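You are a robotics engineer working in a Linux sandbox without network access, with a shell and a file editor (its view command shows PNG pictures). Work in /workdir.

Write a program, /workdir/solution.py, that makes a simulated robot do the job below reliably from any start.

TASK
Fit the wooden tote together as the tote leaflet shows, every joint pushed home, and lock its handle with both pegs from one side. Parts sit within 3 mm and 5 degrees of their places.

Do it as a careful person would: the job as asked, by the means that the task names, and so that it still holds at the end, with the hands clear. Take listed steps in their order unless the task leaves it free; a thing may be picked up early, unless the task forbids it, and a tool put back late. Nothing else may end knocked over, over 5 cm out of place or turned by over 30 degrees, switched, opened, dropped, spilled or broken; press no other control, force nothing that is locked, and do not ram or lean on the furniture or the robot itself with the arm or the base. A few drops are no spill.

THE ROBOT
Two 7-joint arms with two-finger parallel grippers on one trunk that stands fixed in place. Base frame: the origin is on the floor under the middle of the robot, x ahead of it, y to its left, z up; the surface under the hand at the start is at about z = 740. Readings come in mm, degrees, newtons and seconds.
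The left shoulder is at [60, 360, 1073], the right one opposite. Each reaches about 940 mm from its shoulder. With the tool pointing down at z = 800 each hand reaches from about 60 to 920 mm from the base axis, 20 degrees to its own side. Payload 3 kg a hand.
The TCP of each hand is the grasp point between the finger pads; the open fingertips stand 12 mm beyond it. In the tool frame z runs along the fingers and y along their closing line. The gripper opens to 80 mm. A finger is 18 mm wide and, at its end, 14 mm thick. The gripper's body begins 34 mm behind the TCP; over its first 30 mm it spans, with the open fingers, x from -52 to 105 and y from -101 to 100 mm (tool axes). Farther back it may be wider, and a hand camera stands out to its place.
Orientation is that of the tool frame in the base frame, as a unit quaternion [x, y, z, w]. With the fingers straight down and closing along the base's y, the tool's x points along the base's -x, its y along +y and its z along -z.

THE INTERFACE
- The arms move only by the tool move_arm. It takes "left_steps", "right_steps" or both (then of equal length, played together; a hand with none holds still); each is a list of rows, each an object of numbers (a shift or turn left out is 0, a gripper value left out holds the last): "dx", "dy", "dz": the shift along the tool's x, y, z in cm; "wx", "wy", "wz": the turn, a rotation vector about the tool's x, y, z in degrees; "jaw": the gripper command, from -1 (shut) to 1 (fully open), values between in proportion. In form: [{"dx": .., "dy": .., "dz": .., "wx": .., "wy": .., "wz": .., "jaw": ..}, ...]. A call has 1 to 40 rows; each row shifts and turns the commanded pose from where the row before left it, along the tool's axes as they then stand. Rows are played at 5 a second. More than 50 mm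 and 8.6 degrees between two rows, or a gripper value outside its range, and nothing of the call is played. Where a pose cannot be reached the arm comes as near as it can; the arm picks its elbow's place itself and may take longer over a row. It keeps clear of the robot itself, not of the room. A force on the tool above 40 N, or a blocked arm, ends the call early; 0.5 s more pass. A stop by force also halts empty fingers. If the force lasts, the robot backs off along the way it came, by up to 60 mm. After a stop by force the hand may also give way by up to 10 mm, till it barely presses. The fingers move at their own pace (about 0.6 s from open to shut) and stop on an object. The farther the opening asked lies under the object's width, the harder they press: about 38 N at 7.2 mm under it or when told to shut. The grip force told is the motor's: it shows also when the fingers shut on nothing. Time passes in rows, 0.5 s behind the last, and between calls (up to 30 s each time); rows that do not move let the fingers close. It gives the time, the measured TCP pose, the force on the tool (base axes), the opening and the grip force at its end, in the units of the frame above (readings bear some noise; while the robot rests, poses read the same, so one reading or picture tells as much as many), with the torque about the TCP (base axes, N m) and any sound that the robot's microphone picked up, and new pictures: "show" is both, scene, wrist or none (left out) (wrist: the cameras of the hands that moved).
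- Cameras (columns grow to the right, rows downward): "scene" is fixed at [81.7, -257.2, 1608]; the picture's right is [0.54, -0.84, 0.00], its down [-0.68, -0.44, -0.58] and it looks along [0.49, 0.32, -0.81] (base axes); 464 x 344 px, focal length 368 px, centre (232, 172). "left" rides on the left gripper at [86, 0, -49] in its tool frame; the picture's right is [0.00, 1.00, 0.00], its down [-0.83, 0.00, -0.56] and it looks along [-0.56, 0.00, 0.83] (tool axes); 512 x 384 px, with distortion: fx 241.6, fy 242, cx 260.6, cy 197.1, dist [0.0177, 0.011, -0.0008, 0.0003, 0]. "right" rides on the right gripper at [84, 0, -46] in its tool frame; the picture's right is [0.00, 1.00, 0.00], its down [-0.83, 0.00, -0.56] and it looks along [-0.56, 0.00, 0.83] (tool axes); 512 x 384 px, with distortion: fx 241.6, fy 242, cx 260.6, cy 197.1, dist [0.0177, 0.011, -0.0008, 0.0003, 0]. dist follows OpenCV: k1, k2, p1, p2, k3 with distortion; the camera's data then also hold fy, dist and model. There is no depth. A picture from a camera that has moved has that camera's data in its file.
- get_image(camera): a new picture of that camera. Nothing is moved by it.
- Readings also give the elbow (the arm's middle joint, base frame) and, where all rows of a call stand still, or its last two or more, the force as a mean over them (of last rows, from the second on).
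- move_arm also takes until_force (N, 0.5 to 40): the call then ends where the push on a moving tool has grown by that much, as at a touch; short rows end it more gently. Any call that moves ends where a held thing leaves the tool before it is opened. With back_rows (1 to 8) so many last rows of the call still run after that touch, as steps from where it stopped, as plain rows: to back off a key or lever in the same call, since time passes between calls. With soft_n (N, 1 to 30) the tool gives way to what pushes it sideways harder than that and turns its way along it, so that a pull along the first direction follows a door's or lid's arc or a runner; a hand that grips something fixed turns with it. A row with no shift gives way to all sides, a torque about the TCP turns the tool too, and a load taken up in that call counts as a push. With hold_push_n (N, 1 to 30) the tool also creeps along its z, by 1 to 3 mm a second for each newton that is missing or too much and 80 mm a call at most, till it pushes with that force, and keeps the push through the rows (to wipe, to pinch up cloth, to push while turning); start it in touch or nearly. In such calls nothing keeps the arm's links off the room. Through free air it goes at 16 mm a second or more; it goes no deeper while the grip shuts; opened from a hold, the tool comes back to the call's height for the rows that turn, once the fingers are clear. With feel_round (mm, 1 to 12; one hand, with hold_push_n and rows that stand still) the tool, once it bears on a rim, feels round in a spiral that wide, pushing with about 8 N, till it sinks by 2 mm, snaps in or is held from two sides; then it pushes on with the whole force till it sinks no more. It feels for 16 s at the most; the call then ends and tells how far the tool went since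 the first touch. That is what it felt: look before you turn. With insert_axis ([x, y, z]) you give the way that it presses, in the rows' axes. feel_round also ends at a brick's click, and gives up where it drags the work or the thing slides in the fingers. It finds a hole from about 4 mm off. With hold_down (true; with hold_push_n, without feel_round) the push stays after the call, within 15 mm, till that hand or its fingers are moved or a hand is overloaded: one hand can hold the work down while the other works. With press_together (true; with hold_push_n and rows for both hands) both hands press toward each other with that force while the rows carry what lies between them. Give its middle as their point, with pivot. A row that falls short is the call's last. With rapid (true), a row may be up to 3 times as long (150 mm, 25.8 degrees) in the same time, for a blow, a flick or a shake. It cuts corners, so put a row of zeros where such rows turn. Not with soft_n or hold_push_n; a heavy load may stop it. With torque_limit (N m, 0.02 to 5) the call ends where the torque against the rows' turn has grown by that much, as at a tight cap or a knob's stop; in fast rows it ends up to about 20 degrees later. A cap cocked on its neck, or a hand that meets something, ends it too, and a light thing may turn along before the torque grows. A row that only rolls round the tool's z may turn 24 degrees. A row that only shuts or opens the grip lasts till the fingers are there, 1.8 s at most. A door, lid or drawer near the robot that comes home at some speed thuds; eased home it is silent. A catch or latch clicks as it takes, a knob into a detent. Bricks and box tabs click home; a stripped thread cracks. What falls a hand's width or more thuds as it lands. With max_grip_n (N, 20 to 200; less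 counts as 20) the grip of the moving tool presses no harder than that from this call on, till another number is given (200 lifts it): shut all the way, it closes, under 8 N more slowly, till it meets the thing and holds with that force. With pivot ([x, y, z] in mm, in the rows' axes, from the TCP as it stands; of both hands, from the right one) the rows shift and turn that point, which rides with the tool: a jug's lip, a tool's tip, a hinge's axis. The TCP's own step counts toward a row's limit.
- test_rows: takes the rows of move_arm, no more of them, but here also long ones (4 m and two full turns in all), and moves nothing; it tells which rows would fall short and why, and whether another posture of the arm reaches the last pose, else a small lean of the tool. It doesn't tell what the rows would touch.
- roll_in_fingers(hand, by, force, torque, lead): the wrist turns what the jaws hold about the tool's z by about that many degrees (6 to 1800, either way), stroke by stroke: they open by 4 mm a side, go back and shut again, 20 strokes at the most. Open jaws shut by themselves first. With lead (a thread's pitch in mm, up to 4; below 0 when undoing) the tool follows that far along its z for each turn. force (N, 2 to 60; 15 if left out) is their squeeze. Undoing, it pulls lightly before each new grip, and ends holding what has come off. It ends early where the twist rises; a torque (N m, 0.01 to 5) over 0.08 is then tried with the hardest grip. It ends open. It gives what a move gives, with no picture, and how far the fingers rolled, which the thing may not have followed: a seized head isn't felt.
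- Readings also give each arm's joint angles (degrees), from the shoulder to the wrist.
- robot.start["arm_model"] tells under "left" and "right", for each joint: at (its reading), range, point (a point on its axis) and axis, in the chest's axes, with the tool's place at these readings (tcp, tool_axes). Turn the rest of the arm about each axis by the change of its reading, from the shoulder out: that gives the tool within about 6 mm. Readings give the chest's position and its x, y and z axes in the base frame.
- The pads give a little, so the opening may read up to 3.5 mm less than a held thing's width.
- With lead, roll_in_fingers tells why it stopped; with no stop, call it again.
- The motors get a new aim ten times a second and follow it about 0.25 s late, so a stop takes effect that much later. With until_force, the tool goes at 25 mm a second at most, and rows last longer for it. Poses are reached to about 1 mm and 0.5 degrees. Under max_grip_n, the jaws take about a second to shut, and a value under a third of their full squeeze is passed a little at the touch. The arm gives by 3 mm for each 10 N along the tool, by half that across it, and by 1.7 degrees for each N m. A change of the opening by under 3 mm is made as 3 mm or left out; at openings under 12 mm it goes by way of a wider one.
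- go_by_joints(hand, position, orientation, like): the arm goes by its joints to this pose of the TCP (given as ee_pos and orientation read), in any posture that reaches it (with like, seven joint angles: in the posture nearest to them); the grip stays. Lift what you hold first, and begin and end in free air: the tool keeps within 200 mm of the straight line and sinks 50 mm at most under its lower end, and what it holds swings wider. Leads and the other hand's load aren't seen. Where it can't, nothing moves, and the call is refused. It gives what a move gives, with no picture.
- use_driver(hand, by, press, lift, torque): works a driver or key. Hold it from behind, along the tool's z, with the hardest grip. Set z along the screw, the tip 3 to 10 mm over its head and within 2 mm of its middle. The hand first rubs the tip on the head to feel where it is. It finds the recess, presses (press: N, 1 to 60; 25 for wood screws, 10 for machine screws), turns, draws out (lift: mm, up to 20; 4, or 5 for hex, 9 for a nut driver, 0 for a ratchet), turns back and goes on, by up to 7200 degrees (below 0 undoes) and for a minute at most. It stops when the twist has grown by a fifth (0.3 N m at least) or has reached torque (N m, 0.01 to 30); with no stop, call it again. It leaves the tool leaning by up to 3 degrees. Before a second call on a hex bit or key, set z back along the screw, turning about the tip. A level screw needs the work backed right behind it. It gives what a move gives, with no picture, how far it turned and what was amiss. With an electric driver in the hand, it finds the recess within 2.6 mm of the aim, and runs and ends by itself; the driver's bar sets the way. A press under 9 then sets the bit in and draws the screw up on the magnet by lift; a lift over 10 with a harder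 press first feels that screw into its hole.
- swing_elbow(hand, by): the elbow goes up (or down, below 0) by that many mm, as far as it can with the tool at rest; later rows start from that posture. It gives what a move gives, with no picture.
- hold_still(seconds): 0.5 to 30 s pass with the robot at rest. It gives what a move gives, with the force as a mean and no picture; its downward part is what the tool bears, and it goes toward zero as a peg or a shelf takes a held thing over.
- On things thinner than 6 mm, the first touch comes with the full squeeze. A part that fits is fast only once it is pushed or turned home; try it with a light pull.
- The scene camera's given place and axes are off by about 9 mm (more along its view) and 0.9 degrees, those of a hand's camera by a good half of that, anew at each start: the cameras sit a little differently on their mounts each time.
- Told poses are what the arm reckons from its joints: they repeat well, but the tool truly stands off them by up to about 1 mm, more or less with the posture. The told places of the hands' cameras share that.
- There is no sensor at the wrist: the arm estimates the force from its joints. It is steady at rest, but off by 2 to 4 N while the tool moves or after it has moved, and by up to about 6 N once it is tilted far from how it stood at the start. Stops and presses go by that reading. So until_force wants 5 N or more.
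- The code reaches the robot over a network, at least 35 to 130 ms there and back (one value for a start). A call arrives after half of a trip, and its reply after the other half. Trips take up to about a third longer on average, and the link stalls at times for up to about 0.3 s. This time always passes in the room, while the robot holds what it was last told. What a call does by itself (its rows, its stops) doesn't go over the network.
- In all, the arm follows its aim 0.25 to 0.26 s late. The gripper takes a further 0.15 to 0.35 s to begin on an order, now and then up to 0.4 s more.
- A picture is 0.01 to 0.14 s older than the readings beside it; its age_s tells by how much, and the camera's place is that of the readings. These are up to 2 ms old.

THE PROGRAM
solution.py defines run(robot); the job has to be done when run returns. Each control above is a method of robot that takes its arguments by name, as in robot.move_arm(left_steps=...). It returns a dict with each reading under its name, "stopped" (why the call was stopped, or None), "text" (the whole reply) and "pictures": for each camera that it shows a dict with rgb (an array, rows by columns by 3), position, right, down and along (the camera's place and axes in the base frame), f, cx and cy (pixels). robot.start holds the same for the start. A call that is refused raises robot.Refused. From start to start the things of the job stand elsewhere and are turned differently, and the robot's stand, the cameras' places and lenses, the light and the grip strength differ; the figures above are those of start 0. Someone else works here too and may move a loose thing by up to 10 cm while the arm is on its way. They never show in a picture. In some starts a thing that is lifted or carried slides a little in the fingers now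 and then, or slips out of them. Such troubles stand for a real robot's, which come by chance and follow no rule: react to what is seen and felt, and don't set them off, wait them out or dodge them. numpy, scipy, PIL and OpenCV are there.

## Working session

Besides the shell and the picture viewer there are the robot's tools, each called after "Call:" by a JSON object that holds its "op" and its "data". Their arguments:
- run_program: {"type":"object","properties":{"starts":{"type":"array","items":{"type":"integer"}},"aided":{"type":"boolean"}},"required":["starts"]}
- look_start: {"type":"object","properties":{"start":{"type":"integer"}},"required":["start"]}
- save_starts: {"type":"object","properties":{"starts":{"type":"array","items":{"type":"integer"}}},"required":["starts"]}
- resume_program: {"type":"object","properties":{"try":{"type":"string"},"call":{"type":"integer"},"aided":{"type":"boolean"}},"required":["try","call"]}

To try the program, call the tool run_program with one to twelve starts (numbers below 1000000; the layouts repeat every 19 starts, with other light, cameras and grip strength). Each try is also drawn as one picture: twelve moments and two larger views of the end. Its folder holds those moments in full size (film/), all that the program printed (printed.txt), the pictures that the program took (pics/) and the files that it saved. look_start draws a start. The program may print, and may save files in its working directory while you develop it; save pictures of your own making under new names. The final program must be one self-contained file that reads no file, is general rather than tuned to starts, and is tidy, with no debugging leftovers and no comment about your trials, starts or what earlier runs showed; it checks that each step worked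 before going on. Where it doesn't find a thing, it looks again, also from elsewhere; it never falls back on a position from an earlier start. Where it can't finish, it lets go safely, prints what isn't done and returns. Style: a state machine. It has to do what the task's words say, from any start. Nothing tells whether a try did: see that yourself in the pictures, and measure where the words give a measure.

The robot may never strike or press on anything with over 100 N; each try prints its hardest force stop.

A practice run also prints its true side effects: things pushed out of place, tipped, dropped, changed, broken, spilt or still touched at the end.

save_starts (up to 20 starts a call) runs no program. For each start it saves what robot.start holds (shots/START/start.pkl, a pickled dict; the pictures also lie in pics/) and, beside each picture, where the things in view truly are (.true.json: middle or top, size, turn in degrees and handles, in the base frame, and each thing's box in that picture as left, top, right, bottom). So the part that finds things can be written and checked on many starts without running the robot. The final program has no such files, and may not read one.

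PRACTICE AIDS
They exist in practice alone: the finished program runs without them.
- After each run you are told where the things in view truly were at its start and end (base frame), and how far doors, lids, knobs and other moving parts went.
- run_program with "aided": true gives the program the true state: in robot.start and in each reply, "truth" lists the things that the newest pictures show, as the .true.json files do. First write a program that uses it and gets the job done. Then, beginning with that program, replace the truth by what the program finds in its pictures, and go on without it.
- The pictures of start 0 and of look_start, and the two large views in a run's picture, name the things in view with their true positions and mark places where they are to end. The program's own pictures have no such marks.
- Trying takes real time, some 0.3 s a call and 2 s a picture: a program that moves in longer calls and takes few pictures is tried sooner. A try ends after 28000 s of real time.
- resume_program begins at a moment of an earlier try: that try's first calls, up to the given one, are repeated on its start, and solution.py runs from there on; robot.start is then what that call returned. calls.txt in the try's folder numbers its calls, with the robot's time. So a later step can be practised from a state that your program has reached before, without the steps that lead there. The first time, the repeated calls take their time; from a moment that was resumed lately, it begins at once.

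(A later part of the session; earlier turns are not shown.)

```bash
cd /workdir && cat src/50_job.py
```

```text
# ---------------------------------------------------------------- moving about

COMFORT = 10.0      # the cost up to which a move is easy enough
PARKED = {"left": shift(260, 400, 1340) @ DOWN, "right": shift(360, -420, 1150) @ DOWN}


class Mover:
    """Takes the hands from place to place over the table."""

    def __init__(self, robot):
        self.arms = [Arm(robot, hand) for hand in HANDS]
        self.room = Room([thing for group in kit() for thing in group])

    def other(self, arm):
        return self.arms[1 - self.arms.index(arm)]

    def outline(self, arm, tool):
        """Points on the hand and its load with the tool at that pose."""
        points = hand_shape(round(arm.gap)).points
        if arm.load:
            points = np.vstack([points, apply(arm.load.pose, arm.load.shape.points)])
        return apply(tool, points)

    def raised(self, arm, tool, joints, least):
        """A pose above the given one from which the arm can swing over everything, drawn in by least or more, and its joints."""
        rise = max(0, TALLEST + 45 - self.outline(arm, tool)[:, 2].min())
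        inward = unit((arm.chain.points[0] - tool[:3, 3]) * (1, 1, 0))
        for pull in range(least, 260, 15):
            pose = shift(*(pull * inward + rise * Z)) @ tool
            found = arm.chain.solve(pose, joints, joints[2])
            if found is not None and found[3] > 45:
                return pose, found
        raise Trouble("there is no room to lift the hand")

    def swing_room(self, arm, first, last):
        """Least distance of the hand and its load from the wall, the leaflets and the other arm on a way by the joints."""
        other = self.other(arm).chain.skeleton(self.other(arm).joints)
        return min(min(self.room.free(self.outline(arm, arm.chain.forward(joints)[0])), gap_between(arm.chain.skeleton(joints), other))
                   for joints in np.linspace(first, last, 16))

    def travel(self, arm, target, joints):
        """Lift the hand, swing it over to above the target and lower it there."""
        here, posture = arm.aim, arm.joints
        if joints is None:
            raise Trouble("that place is out of reach")
        for pull in (0, 60, 120, 180):
            (start, first), (over, last) = self.raised(arm, here, posture, pull), self.raised(arm, target, joints, pull)
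            if self.swing_room(arm, first, last) < 12:
                continue
            if apart(start, arm.aim)[0] > 10 and not arm.path(by_the_top(arm.aim, start), 30):
                raise Trouble("the hand was stopped as it rose")
            if arm.swing(over, last):
                break
        else:
            raise Trouble("the arm found no way over")
        if not arm.path(by_the_top(over, target), 30):
            raise Trouble("the hand was stopped as it came down")

    def go(self, arm, target):
        self.travel(arm, target, self.room.posture(arm, [target])[1])

    def park(self, arm):
        if not parked(arm):
            self.go(arm, PARKED[arm.hand])

    def glance(self, arm, tool):
        """A list of the picture from that pose; it is empty if the arm can't get there."""
        try:
            self.go(arm, tool)
        except Trouble:
            return []
        return [arm.look()]

    def scan(self, sights):
        """Pictures of the table from these sights."""
        views = []
        for arm in self.arms:
            self.park(self.other(arm))
            for target, *way in sights[arm.hand]:
                views += self.glance(arm, gaze(arm, (*target, TABLE), *way))
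        return views

    def peek(self, target):
        """Close pictures of a place from up to three sides."""
        sights, views = [], []
        for arm, bearing, slope in itertools.product(self.arms, range(0, 360, 30), (52, 72)):
            tool = gaze(arm, target, 270, bearing, slope)
            if not arm.load and tool[0, 3] > 330 and self.room.hand_room(tool, 80) >= AMPLE:
                sights.append((self.room.posture(arm, [tool])[0], arm, tool))
        sights = [sight for sight in sights if sight[0] < COMFORT]
        while sights and len(views) < 3:
            _, arm, tool = min(sights, key=lambda sight: sight[0] + 2 * (bool(views) and sight[1] is not views[-1].arm))
            self.park(self.other(arm))
            views += self.glance(arm, tool)
            sights = [sight for sight in sights if (sight[2] @ sight[1].mount)[:3, 2] @ (tool @ arm.mount)[:3, 2] < 0.8]
        return views


def parked(arm):
    return apart(arm.aim, PARKED[arm.hand])[0] < 20


def by_the_top(start, end):
    """A way between two poses that goes sideways at the height of the higher one."""
    low, high = sorted((start, end), key=lambda pose: pose[2, 3])
    corner = shift(z=high[2, 3] - low[2, 3]) @ low
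    return [corner, end] if apart(corner, high)[0] > 40 and apart(corner, low)[0] > 5 else [end]


# ---------------------------------------------------------------- the job

SIGHTS = [      # what each camera looks at, in a first and a second round: target, distance, bearing, slope
    {"left": [((690, 200), 430, 0, 66), ((660, 500), 430, 45, 60), ((660, 60), 400, -65, 60)],
     "right": [((720, -80), 430, 0, 66), ((640, 160), 400, 70, 60), ((640, -160), 400, -35, 64)]},
    {"left": [((520, 400), 380, 10, 75), ((480, 180), 380, -40, 72), ((720, 330), 360, -15, 55)],
     "right": [((520, -180), 380, -10, 75), ((500, 60), 380, 45, 72), ((740, -40), 360, 30, 55)]},
]
PATIENCE = 10       # how many troubles the job may meet before it is given up
STIFFNESS = 2.1     # of the arm, N/mm
HOLD, PUSH = 26, 7  # N, to hold the tote down and to push a peg

# how far a thing may be from where it is expected, in mm and degrees
ON_TABLE = np.array([15, 15, 0.5, 0.1, 0.1, 8])
ON_STAND = np.array([5, 5, 2, 2, 3, 4])
ADRIFT = np.array([8, 8, 8, 8, 6, 6])
NUDGED = np.array([5, 5, 1, 0.3, 0.3, 3])
IN_HAND = np.array([4, 0.5, 4, 0.1, 4, 0.3])
LID_IN_HAND = np.array([4, 0.5, 4, 0.5, 4, 3])
COCKED = np.array([4, 1.5, 4, 3, 4, 3])
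IN_JOINT = np.array([2, 2, 5, 1, 2, 1])
IN_HOLE = np.array([5, 0.5, 0.5, 0, 1, 1])

# offsets along and across a joint that are tried in turn where a part lands on an edge
ACROSS = [(0, 0), (0, 0.6), (0, -0.6), (0.4, 0), (0, 1.2), (0, -1.2), (1.2, 0), (-1.2, 0), (1.2, 0.6), (-1.2, -0.6),
          (1.2, -0.6), (-1.2, 0.6), (0, 1.8), (0, -1.8)]
ALONG = [(0, 0), (0.8, 0), (-0.8, 0), (0, 0.4), (0, -0.4), (1.6, 0), (-1.6, 0), (0.8, 0.4), (-0.8, -0.4), (2.4, 0), (-2.4, 0)]
AROUND = [(0, 0), *[radius * np.array([np.sin(angle), np.cos(angle)]) for radius, count in ((0.9, 5), (1.8, 9))
                    for angle in np.arange(count) * 4 * np.pi / count]]
PROBES = np.array([(0, 0), (-1, 0), (1, 0), (0, 1), (0, -1), (-2, 0), (2, 0), (-1, 1), (1, -1), (-1, -1), (1, 1), (-3, 0), (3, 0)]) * (1.6, 1.2)
LAP = [(56, 6, ACROSS), (28, -6, ALONG)]    # first into the slots, a little to one end; then along them till the notches meet
STAGES = {      # where edges meet on the way in: distance from home, shift along the joint before it, offsets to try
    "end": [(17, 0, ACROSS)], "side": LAP, "divider": LAP, "lid": [(6, 0, AROUND)], "handle": [],
}
FORKING = [     # the handle's way into its forks; see tipped()
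    [(-3.5, -3.5, -3.5, -4, -4, 0), (-3.5, -3.5, -3.5, -4, -8, 22), (-3.5, -3.5, -3.5, 4.5, -5, 22)],
    [(-3.5, 0, -3.5, 4.5, -5, 22)], [(2.5, 0, -3.5, 4.5, -5, 22)], [(2.5, 0.3, -3.5, 4.5, 4.5, 22)], [(2.5, 1, 1, 4.5, 4.5, 22)],
    [(2, 3, 3, 4.5, 4.5, 10), (1.5, 4, 4, 5, 5, 4), (1.5, 4.2, 4.2, 7, 7, 0)], [(0, 0, 0, 7, 7, 0)], [(0, 0, 0, 12, 12, 0)]]


def tipped(lead, side, along, across1, across2, depth1, depth2, roll):
    """The handle's pose off its seat, rolled so that its lower edge on that side hangs lowest.

    The edge stands across toward that side, and depth deep, in the leading fork (1) and in the other (2).
    """
    edge = shift(0, 9 * side, -15)
    middle = shift(lead * along, side * (across1 + across2) / 2, TRAVEL["handle"] - (depth1 + depth2) / 2)
    skew = twist(np.array([0, 0, 0, 0, depth1 - depth2, side * (across1 - across2)]) * lead / 200)
    return middle @ edge @ skew @ turn(X, -side * roll) @ inv(edge)


class Job(Mover):
    """The state machine.  Each state is a method that returns the next state."""

    def __init__(self, robot):
        super().__init__(robot)
        self.start_views = [arm.view(robot.start) for arm in self.arms]
        self.tote = self.room.things[:1]        # the floor and what is fitted on it
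        self.arm, self.part = self.arms[0], None
        self.surveyed = self.seat = self.short = self.origin = self.way = self.meeting = self.goal = self.idle = None
        self.presses = self.drags = self.troubles = 0

    def run(self, state):
        while state and self.troubles < PATIENCE + 4:
            snapshot(self, state)
            try:
                state = state()
            except (Trouble, self.arm.robot.Refused) as trouble:
                log("Trouble:", trouble)
                print(f"Trouble: {trouble}.")
                self.troubles += 1
                state = self.recover
        if self.loose():
            print("Not fitted: " + ", ".join(part.kind for part in self.loose()) + ".")

    def home(self):
        """Where the part in work is to go."""
        return self.tote[0].pose @ self.seat

    def loose(self):
        return [thing for kind in ORDER for thing in self.room.things if thing.kind == kind and thing not in self.tote]

    def touching(self, thing):
        """The other things that this one rests on or bears."""
        return [other for other in self.room.things if other is not thing and other.holder is None
                and clearance(thing.shape, thing.pose, [other]) < 2]

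    # ------------------------------------------------------------ finding the things

    def find(self, things, plan, arms=()):
        """Fit things that stand together where they were, or else where the views show them clearly better."""
        body = Body(things, ON_TABLE, footing(things[0].pose))
        fit(plan.views, [body], self.room.things, COARSE)
        frame, match = body.frame, body.match
        if match < 0.78:
            about = [Thing(thing.kind, shift(z=TABLE) @ seat) for thing, seat in zip(things, body.seats)]
            places = [place @ shift(z=TABLE) for _, place in plan.spot(about)]
            if arms:
                body.first = places[0]
                body.put(places[0])
                fit(plan.views, [body], self.room.things, WIDE, arms)
            if body.match < 0.78:
                best_fit(plan.views, body, places, self.room.things, len(places), WIDE)
            if body.match < match + 0.1:
                body.put(frame)
                body.match = match
        log("  find", things[0].kind, told(body), check(things[0]))
        return body

    def survey(self):
        """Find the kit as it is laid out, and how the cameras sit on the hands."""
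        views, groups, self.start_views = self.start_views, kit(), []
        for sights in SIGHTS:
            views = views + self.scan(sights)
            plan, bodies, self.room.things = Plan(views), [], []
            for group in groups:
                bodies.append(self.find(group, plan, () if bodies else self.arms))
                self.room.things += group
            fit(views, bodies, (), COARSE, self.arms)
            log("survey", [round(b.match, 2) for b in bodies], [untwist(inv(a.told_mount) @ a.mount)[:3] for a in self.arms])
            if min(body.match for body in bodies) > 0.7:
                break
        else:
            raise Trouble("not all of the kit is found")
        self.room.measure(plan)
        self.tote, self.surveyed = self.room.things[:1], (views, self.room.copy())
        return self.arrange

    def refit(self, views, part, hands=()):
        """Fit a loose part where it was, or a little way along its slot.  It gives the match."""
        if (level := lying(part)) is not None:
            body, frames = Body([part], ON_TABLE), [level]
        else:
            body = Body([part], ADRIFT if part.holder else ON_STAND)
            frames = [part.pose @ shift(x) @ turn(Y, pitch) for x in range(-24, 25, 2) for pitch in (-3, 0, 3)]
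        best_fit(views, body, [part.pose] if part.kind == "peg" else frames, [*self.room.things, *hands])
        log("  see", part.kind, views[-1].id, told(body), check(part))
        return body.match

    def search(self):
        """Look over the whole table and find every thing anew.  The tote and one of the parts that come next are needed."""
        views = []
        for sights in SIGHTS:
            views += (fresh := self.scan(sights))
            for view in fresh:
                if view.arm.load:
                    self.in_hand(view)
            plan, parts = Plan(views), sorted(self.loose(), key=lambda part: part is not self.part)
            tote = self.find(self.tote, plan)
            for stand in self.room.things:
                if stand.shape.paint == "blue":
                    self.find([stand, *[part for part in self.touching(stand) if part in parts]], plan)
            missing = [part for part in parts if not (part.holder or self.locate(part, views))]
            if tote.match > 0.55 and all(part.kind != self.loose()[0].kind for part in missing):
                return self.choose if len(self.tote) > 1 else self.arrange
        raise Trouble(f"the {missing[0].kind if missing else 'tote'} is not found")

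    def locate(self, part, views):
        """Find a loose part about where it was, or else look closely wherever its paint has turned up.  True if it is found."""
        pose, middle = part.pose, part.shape.bounds.mean(0)
        if part is not self.part and self.refit(views, part) > 0.7:
            return True
        steps = np.random.default_rng(0).normal(size=(24, 6)) * (8, 6, 3, 0.12, 0.12, 0.08)
        if self.refit(views, part) > 0.7 or self.try_poses(part, views, [pose @ twist(step) for step in steps]):
            if self.try_poses(part, self.peek(apply(part.pose, middle)) or views, [part.pose], 0.62):
                return True
        space = self.room.box()
        for place in Cloud(views, part, self.room, space, 5).lumps(Cloud(self.surveyed[0], part, self.surveyed[1], space, 5)):
            near = self.peek(place)
            box = (place + (1.5 * part.shape.radius + 10) * np.array([[-1], [1]])).clip(*space)
            log("  lump", place)
            if self.try_poses(part, near if len(near) > 1 else near + views, Cloud(views + near, part, self.room, box, part.shape.radius / 28).poses()):
                return True
        part.pose = pose
        return False

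    def try_poses(self, part, views, poses, enough=0.7):
        """Fit the part freely from each of these poses.  True if it fits well from one of them."""
        body = best_fit(views, Body([part], ADRIFT), poses, self.room.things, len(poses))
        part.pose = righted(part.kind, part.pose)
        log("  hunt", part.kind, len(poses), views[0].id, told(body), show(part.pose), check(part))
< truncated lines 291-487 >
        before, body = part.pose, Body([part], LID_IN_HAND if lid else IN_HAND, part.pose @ self.arm.grip.tool)
        frame, (x, _, z, _, pivot, _) = body.frame, untwist(body.frame)
        body.first = flat = twist(np.array([x, 0, z, 0, pivot, 0]))
        fit([view], [body], others, COARSE)
        if body.match < 0.75:
            down = view.tool[2, :3] * (-1, 0, -1)
            slides = [shift(*down * slide + y * Y) @ flat @ turn(Y, pivot) for slide in range(0, 26, 2) for y in (-1, 0, 1) for pivot in np.arange(-30, 31, 1.5)]
            better_fit([view], body, slides, others, 4, FINE)
        if body.match < 0.7:
            tips = [start @ turn(X, a) @ turn(Z, b) for start in (frame, body.frame) for a, b in itertools.product(range(-8, 9, 2), repeat=2)]
            body.play = COCKED
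            better_fit([view], body, tips, others, 6)
        body.first = np.eye(4)
        log("  in hand", view.id, told(body), self.arm.gap)
        if body.match < (0.42 if lid else 0.62):
            part.pose = before
        elif part.kind == "peg":
            part.pose = part.pose @ turn(X, np.degrees(np.arctan(part.pose[1, 2] / part.pose[1, 1])))

    # ------------------------------------------------------------ lining a part up

    def level_tote(self):
        """The tote as a body to be fitted, set level on the table."""
        tote = Body(self.tote, NUDGED)
        tote.first = footing(self.tote[0].pose) @ shift(z=18)
        tote.put(tote.first)
        return tote

    def sight(self, views, tote):
        """Take one more picture, and find both the held part and the tote."""
        views.append(self.arm.look())
        self.in_hand(views[-1])
        self.find_tote(views, tote)

    def find_tote(self, views, tote):
        """Fit the tote where it was, or else as it may have been nudged."""
        before = tote.frame
        fit(views, [tote], self.room.things, COARSE)
        if tote.match < 0.75:
            nudges = [before @ shift(x, y) @ turn(Z, yaw) for x, y in itertools.product(range(-10, 11, 2), repeat=2) for yaw in range(-4, 5)]
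            best_fit(views[-1:], tote, [tote.frame, *nudges], self.room.things, 4)
        log("  tote", told(tote), check(self.tote[0]))
        if tote.match < 0.65:
            raise Trouble("the tote is not where it was")

    def find_fork(self, view):
        """An end board has some play, so a peg's hole is placed by the top of its own fork."""
        seat = footing(self.home()) @ shift(z=18 + self.seat[2, 3])
        fork = Body([Thing("fork top", seat)], np.array([2, 1.5, 0.1, 0.05, 0.05, 0.3]))
        frames = [seat @ shift(x, y) for x, y in itertools.product(np.arange(-4, 4.1, 0.25), repeat=2)]
        best_fit([view], fork, frames, [self.part], 4, FINE[2:])
        log("  fork", view.id, told(fork))
        Body(self.tote, NUDGED).put((fork.frame if fork.match > 0.6 else seat) @ inv(self.seat))

    def tool_for(self, distance, up=0):
        """The tool's pose with the held part that far short of its seat."""
        return shift(z=up) @ short_of(self.part.kind, self.home(), distance) @ inv(self.part.pose)

    def near_side(self):
        """1 if the arm's shoulder lies on the positive side across the joint, else -1."""
        return np.sign(apply(inv(self.home()), self.arm.chain.points[0])[1])

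    def overlook(self):
        """A pose above the seat from which the camera looks down on the nearer joint."""
        kind = self.part.kind
        tool = self.tool_for(TRAVEL[kind] + (-14 if kind == "peg" else 5), 50)
        aside = 65 * self.near_side() * self.home()[:3, 1] if kind == "handle" else 0
        return shift(*unit(tool[:3, 0] * (1, 1, 0)) * (40 if kind in ("side", "handle") else 0) + aside) @ tool

    def bring(self):
        """Carry the part over its joint."""
        self.park(self.other(self.arm))
        _, joints = self.room.posture(self.arm, [self.tool_for(0), self.tool_for(TRAVEL[self.part.kind], 40)])
        self.travel(self.arm, self.overlook(), joints)
        return self.align

    def align(self):
        """Bring the part square before its joint, by sight."""
        arm, peg = self.arm, self.part.kind == "peg"
        views, tote, hover = [], self.level_tote(), TRAVEL[self.part.kind] + (8 if peg else 12)
        self.sight(views, tote)
        cost, self.short, _ = put_costs(self.room, self.part, inv(self.part.pose), arm.grip.width, self.home())[0]
        if cost > NO_WAY:
            raise Trouble(f"the {self.part.kind} has turned too far in the fingers")
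        if peg:
            self.steady(inv(self.part.pose))
            self.find_fork(arm.look())
        if not (arm.path([self.tool_for(hover, 43), shift(z=2) @ self.tool_for(hover) @ turn(Z, 1.3)], 15) and arm.line(self.tool_for(hover))):
            raise Trouble(f"the {self.part.kind} met something before its joint")
        for _ in range(2):
            if peg:
                self.in_hand(arm.look())
            else:
                self.sight(views, tote)
            miss = untwist(inv(arm.pose) @ self.tool_for(hover))
            log("  askew", miss * [1, 1, 1, 57, 57, 57])
            if np.degrees(np.linalg.norm(miss[3:])) < 0.3:
                break
            arm.settle(arm.aim @ twist(miss))
        for distance in (6, 3):
            arm.line(shift(*self.axes() @ ((0, 0, TRAVEL[self.part.kind] + distance) - self.tip())) @ arm.aim, 8)
        self.goal, self.idle = shift(*self.axes()[:, 2] * -self.tip()[2]) @ arm.aim @ self.part.pose, arm.rest()
        log("    from", self.tip())
        return self.pin if peg else self.insert

    def steady(self, tool):
        """Hold the tote down with the other hand, or the peg would shove it away."""
        arm, helper = self.arm, self.other(self.arm)
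        _, touch, joints = plan_hold(self.room, helper, self.tote[0].pose, self.home(), stroke(arm, arm.joints, tool, self.home()))
        if touch is None:
            raise Trouble("the other hand can't hold the tote")
        log("  hold", round(_, 1), show(touch))
        helper.jaws(0)
        self.travel(helper, shift(z=40) @ touch, joints)
        self.bear(helper, touch, HOLD)

    def let_up(self):
        """Take the other hand off the tote."""
        helper = self.other(self.arm)
        if not parked(helper):
            helper.line(shift(z=40) @ helper.aim, 8)
            self.park(helper)

    # ------------------------------------------------------------ putting a part in

    def axes(self):
        return self.home()[:3, :3] @ joint_axes(self.part.kind)

    def tip(self):
        """How far the leading edge of the held part stands from home, in the joint's axes."""
        lead = LEADS[self.part.kind]
        return (apply(self.arm.pose @ self.part.pose, lead) - apply(self.home(), lead)) @ self.axes()

    def advance(self, *stops, **options):
        """Aim the leading edge at these places in turn.  True if it got to the last one freely."""
        arm = self.arm
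        arm.path([shift(*self.axes() @ stop) @ self.goal @ inv(self.part.pose) for stop in stops], 5, rest=2, **options)
        lag = self.tip()[2] - stops[-1][2] + self.resistance() / STIFFNESS
        log("    ", np.array(stops[-1]), self.tip(), ((arm.force - self.idle) @ self.axes()).round(1), round(lag, 1))
        self.check_grip()
        return not arm.stopped and lag < 2.3

    def resistance(self):
        return (self.arm.force - self.idle) @ self.axes()[:, 2]

    def shifted(self):
        """Look how far the part has moved in the fingers; it is aimed by its new place from then on."""
        part, held = self.part, self.part.pose
        self.in_hand(self.arm.look())
        moved = np.abs(apply(inv(held) @ part.pose, part.shape.bounds) - part.shape.bounds).max()
        if moved < 0.7:
            part.pose = held
        return moved

    def insert(self):
        """Lower the part into its joint.  Where it lands on an edge, lift it a little and try beside that."""
        arm, kind, aside = self.arm, self.part.kind, np.zeros(2)
        if kind == "handle":
            seat = self.home()
            lead, side = np.sign(arm.pose[:3, 0] @ seat[:3, 0]), self.near_side()
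            for way in FORKING:
                arm.path([seat @ tipped(lead, side, *stop) @ inv(seat) @ self.goal @ inv(self.part.pose) for stop in way], 4, rest=2)
                log("    roll", way[-1], self.tip(), ((arm.force - self.idle) @ self.axes()).round(1))
            if self.shifted() > 3.5:
                raise Trouble("the handle caught on a fork")
        for catch, along, taps in STAGES[kind]:
            stops = [(*aside, catch + 4)] if catch < TRAVEL[kind] else []
            for aside in aside + (along, 0) + np.array(taps):
                if self.advance(*stops, (*aside, catch + 2), (*aside, catch - 3.7)) and (catch < 10 or self.advance((*aside, catch - 9))):
                    break
                stops = [(*aside, catch + 3)]
                self.advance(*stops)
                self.shifted()
            else:
                raise Trouble(f"the {kind} did not go in")
        if not self.advance((*aside, max(self.short, 2)), until_force=10) and self.tip()[2] > self.short + 6:
            raise Trouble(f"the {kind} stuck in its joint")
        if not self.short:
            self.advance((*aside, -8))
            self.advance((*aside, 0))
        return self.release

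    def pin(self):
        """Push the peg through fork and handle in small steps.  Where it catches, draw it back a little and try beside that."""
        mouth = TRAVEL["peg"]
        distance, centre, least = mouth + 3, np.zeros(2), mouth + 3
        probes = list(PROBES)
        while probes:
            aside = centre + probes.pop(0)
            self.advance((*aside, distance + 2), (*aside, distance))
            while self.resistance() < PUSH and distance > -12:
                distance -= 2 if self.resistance() > 2 or distance > mouth - 6 or distance < 4 else 3.5
                self.advance((*aside, distance))
            short = self.tip()[2]
            if self.resistance() < PUSH / 2:
                raise Trouble("the peg missed the fork")
            if short < 1.5:
                self.advance((*aside, short - 1))
                return self.release
            if short < least - 12:
                centre, least, probes = aside, short, list(0.7 * PROBES[1:5])
            distance = short + 5
            self.advance((*aside, distance))
            if distance > mouth - 3:
                self.shifted()
        raise Trouble("the peg did not go in")

    def release(self):
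        arm = self.arm
        self.let_go()
        if self.part.kind == "peg":
            arm.line(shift(*8 * self.axes()[:, 2]) @ arm.aim, 8)
            self.let_up()
        arm.line(shift(z=70) @ arm.aim, 15)
        return self.check

    def check(self):
        """Look whether the part is home."""
        part, kind, view = self.part, self.part.kind, self.arm.look()
        self.find_tote([view], self.level_tote())
        if kind == "peg":
            self.find_fork(view)
        part.pose = self.home()
        body = Body([part], IN_HOLE if kind == "peg" else IN_JOINT)
        fit([view], [body], self.room.things, COARSE)
        if body.match < 0.75 or kind == "peg":
            frames = [short_of(kind, self.home(), distance) @ turn(Y, pivot)
                      for distance in range(TRAVEL[kind] + 2) for pivot in ([0] if kind == "peg" else range(-12, 13, 2))]
            best_fit([view], body, frames, self.room.things, 4)
        short = shortfall(kind, part.pose, self.home())
        log("  seated", view.id, told(body), check(part), "short", round(short, 1), true_peg(self))
        if body.match < 0.55:
            part.pose = self.home()
            raise Trouble(f"the {kind} is not seen in its joint")
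        if short < (0.7 if kind == "peg" else 2.5) + 0.4 * self.presses:
            part.pose = self.home()
            self.tote.append(part)
            self.room.failed.clear()
            return self.choose
        if self.presses >= 5:
            raise Trouble(f"the {kind} does not go home")
        return self.press

    def press(self):
        """Push the part home with the shut fingers."""
        part, kind, seat = self.part, self.part.kind, self.home()
        self.presses += 1
        cost, *press = plan_press(self.room, {self.arm: 0, self.other(self.arm): 4}, part, [seat, part.pose])
        if not press:
            raise Trouble(f"there is no way to press the {kind} home")
        self.arm, tool, joints = press
        arm, start = self.arm, short_of(kind, seat, shortfall(kind, part.pose, seat) + 7) @ tool
        log("  press", arm.hand)
        self.park(self.other(arm))
        arm.jaws(0)
        self.travel(arm, shift(z=70) @ start, joints)
        if not (arm.line(shift(z=25) @ start) and arm.line(start, 8, until_force=10)):
            raise Trouble(f"the fingers met something at the {kind}")
        if kind == "peg":
            self.steady(tool)
        arm.line(short_of(kind, seat, -10) @ tool, 2 if kind == "peg" else 4, until_force=PUSH if kind == "peg" else 18)
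        log("    pressed", apply(inv(seat) @ arm.pose @ inv(tool), np.zeros(3)), arm.force)
        arm.line(short_of(kind, arm.aim @ inv(tool), 8) @ tool, 8)
        self.let_up()
        arm.line(shift(z=70) @ short_of(kind, seat, 10) @ tool, 15)
        return self.check

    # ------------------------------------------------------------ troubles and the end

    def recover(self):
        """Get the hands free of the work."""
        for arm in self.arms:
            arm.rest()
            if arm.load and arm.gap < arm.grip.width - 4:
                log("LOST", arm.load.kind, show(arm.pose), "from", show(self.origin))
                arm.load.pose, arm.load.holder, arm.load = self.origin, None, None
            if not (arm.load or parked(arm)) and arm.grip and 3 < arm.gap < arm.grip.opening - 3:
                arm.jaws(arm.grip.opening)
        arm, part = self.arm, self.arm.load
        self.room.failed[arm.grip] += bool(part)
        if part and self.meeting is None and in_joint(part.kind, part.place(), self.home(), 15):
            arm.line(shift(*self.axes()[:, 2] * (TRAVEL[part.kind] + 20 - shortfall(part.kind, part.place(), self.home()))) @ arm.aim, 6)
        for arm in (self.other(self.arm), self.arm):
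            if not parked(arm):
                arm.line(shift(*70 * way_out(arm.aim)) @ arm.aim, 10)
                self.park(arm)
        return self.carry_on()

    def carry_on(self):
        """After a trouble: look at everything anew, or else give up."""
        if self.troubles < PATIENCE:
            return self.search if self.surveyed else self.survey
        return self.set_down if any(arm.load for arm in self.arms) else self.finish

    def finish(self):
        for arm in self.arms:
            self.park(arm)
```

```bash
cd /workdir && sed -n 288,490p src/50_job.py
```

```text
        body = best_fit(views, Body([part], ADRIFT), poses, self.room.things, len(poses))
        part.pose = righted(part.kind, part.pose)
        log("  hunt", part.kind, len(poses), views[0].id, told(body), show(part.pose), check(part))
        return body.match > enough

    # ------------------------------------------------------------ choosing what to do next

    def arrange(self):
        """Rehearse the job.  If some move is too cramped or too far, drag the floor to a better place first."""
        def worry(costs):
            return sum(max(cost - COMFORT, 0) for cost in costs.values())

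        costs = rehearse(self.room, self.arms, np.zeros(3), ORDER)
        hard = [kind for kind in ORDER if costs[kind] > COMFORT]
        log("rehearsal", {k: round(float(c), 1) for k, c in costs.items()})
        self.part, self.way, best = self.tote[0], None, (worry(costs) - 2, 0)
        for way in drag_ways(self.room, self.arms, self.part) if hard and self.drags < 3 else ():
            if best[0] == 0 and np.linalg.norm(way) > np.linalg.norm(self.way) + 1:
                break
            if worry(rehearse(self.room, self.arms, way, hard)) <= best[0]:
                costs = rehearse(self.room, self.arms, way, ORDER)
                if (rating := (worry(costs), sum(costs.values()) + np.linalg.norm(way) / 10)) < best:
                    self.way, best = way, rating
        return self.choose if self.way is None else self.drag

    def choose(self):
        """Take the next part in the leaflet's order, and plan its move."""
        if not self.loose():
            return self.finish
        kind, floor, self.presses = self.loose()[0].kind, self.tote[0].pose, 0
        for part, seat in itertools.product(self.loose(), open_seats(self.tote, kind)):
            if part.kind == kind and part.holder is None and in_joint(kind, part.pose, floor @ seat):
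                self.part, self.seat = part, seat
                return self.press
        steps = plan_step(self.room, self.arms, self.tote, kind)
        for self.part, seat, (cost, *move) in sorted(steps, key=lambda step: (step[0].holder is None, step[0] is not self.part)):
            if self.part.holder and self.room.failed[self.part.holder.grip] >= 2:
                return self.set_down
            if move:
                self.arm, self.arm.grip, seat, self.short = move
                self.seat, self.meeting = inv(floor) @ seat, None
                log("choose", kind, self.arm.hand, round(cost, 1), self.arm.grip.name, self.short)
                return self.bring if self.part.holder else self.fetch
            if state := self.make_way(seat):
                return state
        raise Trouble(f"there is no way to bring the {kind}")

    def make_way(self, seat):
        """The state that helps when no one grip both takes the part and puts it in: drag it, pass it on or put it down."""
        part = self.part
        for self.way in drag_ways(self.room, self.arms, part) if part.kind in ("lid", "handle") and lying(part) is not None else ():
            moved = self.room.copy()
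            double = moved.things[self.room.things.index(part)]
            double.pose = shift(*self.way) @ part.pose
            if plan_move(moved, dict.fromkeys(self.arms, 0), double, seat)[0] < COMFORT - 3:
                return self.drag
        cost, *relay = plan_relay(self.room, self.arms, part, [self.tote[0].pose @ free for free in open_seats(self.tote, part.kind)])
        if relay:
            self.arm, self.arm.grip, self.other(self.arm).grip, self.meeting = relay
            log("choose relay", part.kind, self.arm.hand, round(cost, 1), self.arm.grip.name, self.other(self.arm).grip.name, show(self.meeting))
            return self.pass_on if part.holder else self.fetch
        return self.set_down if part.holder else None

    def drag(self):
        """Bear on a thing with the shut fingers and slide it along the table."""
        thing, way = self.part, self.way
        self.drags += 1
        _, self.arm, tool, joints = plan_drag(self.room, self.arms, thing, way)
        arm = self.arm
        log("drag", thing.kind, arm.hand, way)
        self.park(self.other(arm))
        arm.jaws(0)
        self.travel(arm, shift(z=70) @ thing.pose @ tool, joints)
        if self.refit([arm.look()], thing) < 0.6:
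            raise Trouble(f"the {thing.kind} is not where it was")
        self.bear(arm, thing.pose @ tool, 14 if thing.kind == "floor" else 5)
        arm.line(shift(*way) @ arm.aim, 4, rest=2)
        log("  dragged", arm.force)
        arm.line(shift(z=75) @ arm.aim, 15)
        frames = [shift(*share * way) @ thing.pose @ turn(Z, yaw) for share in np.arange(0, 1.11, 0.05) for yaw in range(-6, 7, 2)]
        thing.pose = shift(*way) @ thing.pose
        body = best_fit([arm.look()], Body([thing], ON_TABLE), frames, self.room.things)
        log("  lies", told(body), check(thing))
        if body.match < 0.7:
            raise Trouble(f"the {thing.kind} did not follow the fingers")
        return self.arrange if thing.kind == "floor" else self.choose

    def bear(self, arm, touch, force):
        """Lower the fingers to where they should touch, and on till they press with that force."""
        if not (arm.line(shift(z=30) @ touch) and arm.line(shift(z=5) @ touch, 8, until_force=10)):
            raise Trouble("the fingers met something on their way down")
        idle = arm.rest()[2]
        for depth in np.arange(force / 6, force / STIFFNESS + 8, 1.5):
            arm.line(shift(z=-depth) @ touch, 4, rest=2)
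            if arm.force[2] - idle > force:
                log("  bears", round(depth, 1), arm.force, idle)
                return
        raise Trouble("the fingers found nothing to bear on")

    # ------------------------------------------------------------ taking a part

    def grasp(self, arm, far, hands=()):
        """Look at the part from afar and from near, and shut the fingers on it.  False if there turns out to be no room for that."""
        part, grip, views = self.part, arm.grip, []
        arm.jaws(grip.opening)
        way, before = grip.way(part.place(), 0, far), part.pose
        self.travel(arm, way[1], self.room.posture(arm, way)[1])
        for distance in (far, 35):
            if views:
                arm.line(*grip.way(part.place(), distance))
            views.append(arm.look())
            if self.refit(views, part, hands) < 0.6:
                part.pose = before
                raise Trouble(f"the {part.kind} is not where it was")
        onset, back = grip.way(part.place(), 0, far)
        if min(self.room.hand_room(onset, grip.opening, [part]), clearance(hand_shape(grip.opening), onset, hands)) < 1:
            arm.line(back)
            self.room.failed[grip] += 1
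            return False
        if arm.line(onset, 10, until_force=12):
            arm.jaws(0)
            log("  gap", arm.gap, arm.force)
        if abs(arm.gap - grip.width) > 3:
            self.room.failed[grip] += 1
            raise Trouble(f"the fingers did not get round the {part.kind}")
        return True

    def fetch(self):
        """Grip the part and lift it."""
        arm, part, grip = self.arm, self.part, self.arm.grip
        self.park(self.other(arm))
        if not self.grasp(arm, 90):
            return self.choose
        self.origin, stands = part.pose, [thing for thing in self.touching(part) if thing.kind in ("long stand", "short stand")]
        part.pose, part.holder, arm.load = inv(grip.tool), arm, part
        if stands and 1.5 < slant(self.origin) < 25 and abs(self.origin[2, 1]) < 0.1:
            arm.line(levelled(part.shape, self.origin) @ grip.tool, 2)
        low = arm.aim
        if arm.line(shift(z=40) @ low, 10) and arm.line(shift(z=90) @ low):
            view = arm.look()
            self.in_hand(view)
            if all(self.stays(stand, view) for stand in stands):
                return self.bring if self.meeting is None else self.choose
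        self.check_grip()
        arm.line(low, 10, until_force=8)
        self.let_go()
        self.room.failed[grip] += 1
        raise Trouble(f"the {part.kind} did not come free")

    def stays(self, stand, view):
        """Whether a stand has stayed on the table, as far as the view tells."""
        body = Body([copy.copy(stand)], NUDGED)
        fit([view], [body], [thing for thing in self.room.things if thing is not stand], COARSE)
        log("  stand", told(body))
        return body.match > 0.45 or body.count < 80

    def let_go(self):
        arm, part = self.arm, self.part
        arm.jaws(arm.grip.width + 8)
        part.pose, part.holder, arm.load = part.place(), None, None

    def pass_on(self):
        """Hold the part out in the air and take it over with the other hand."""
        giver, taker, part = self.arm, self.other(self.arm), self.part
        self.park(taker)
        self.go(giver, self.meeting @ inv(part.pose))
        self.check_grip()
        if self.grasp(taker, 130, [Thing("hand", giver.pose, hand_shape(round(giver.gap)))]):
            giver.jaws(giver.grip.opening)
            part.pose, part.holder, taker.load, giver.load, self.arm = inv(taker.grip.tool), taker, part, None, taker
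            giver.line(giver.aim @ shift(z=-120), 15)
            self.park(giver)
            self.in_hand(taker.look())
        return self.choose

    def set_down(self):
        """Put the held part down on a free place on the table."""
        arm = self.arm = next(arm for arm in self.arms if arm.load)
        self.part = arm.load
        self.troubles += 1
        self.park(self.other(arm))
        _, tool, joints = plan_rest(self.room, arm)
        if tool is not None:
            self.travel(arm, shift(z=30) @ tool, joints)
        arm.line(shift(z=TABLE - 4 - self.outline(arm, arm.aim)[:, 2].min()) @ arm.aim, 4, until_force=6)
        self.let_go()
        arm.line(shift(*90 * way_out(arm.aim)) @ arm.aim, 10)
        return self.carry_on()

    def check_grip(self):
        if self.arm.gap < self.arm.grip.width - 4:
            raise Trouble(f"the {self.part.kind} slipped out of the fingers")

    def in_hand(self, view):
        """Find how the part lies between the pads: it can slide and pivot on them, and is seldom cocked out of their plane.

        If it is not seen well, it is taken to lie as before.
        """
        self.check_grip()
        part, others, lid = self.part, self.room.things, self.part.kind == "lid"
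        before, body = part.pose, Body([part], LID_IN_HAND if lid else IN_HAND, part.pose @ self.arm.grip.tool)
        frame, (x, _, z, _, pivot, _) = body.frame, untwist(body.frame)
        body.first = flat = twist(np.array([x, 0, z, 0, pivot, 0]))
```

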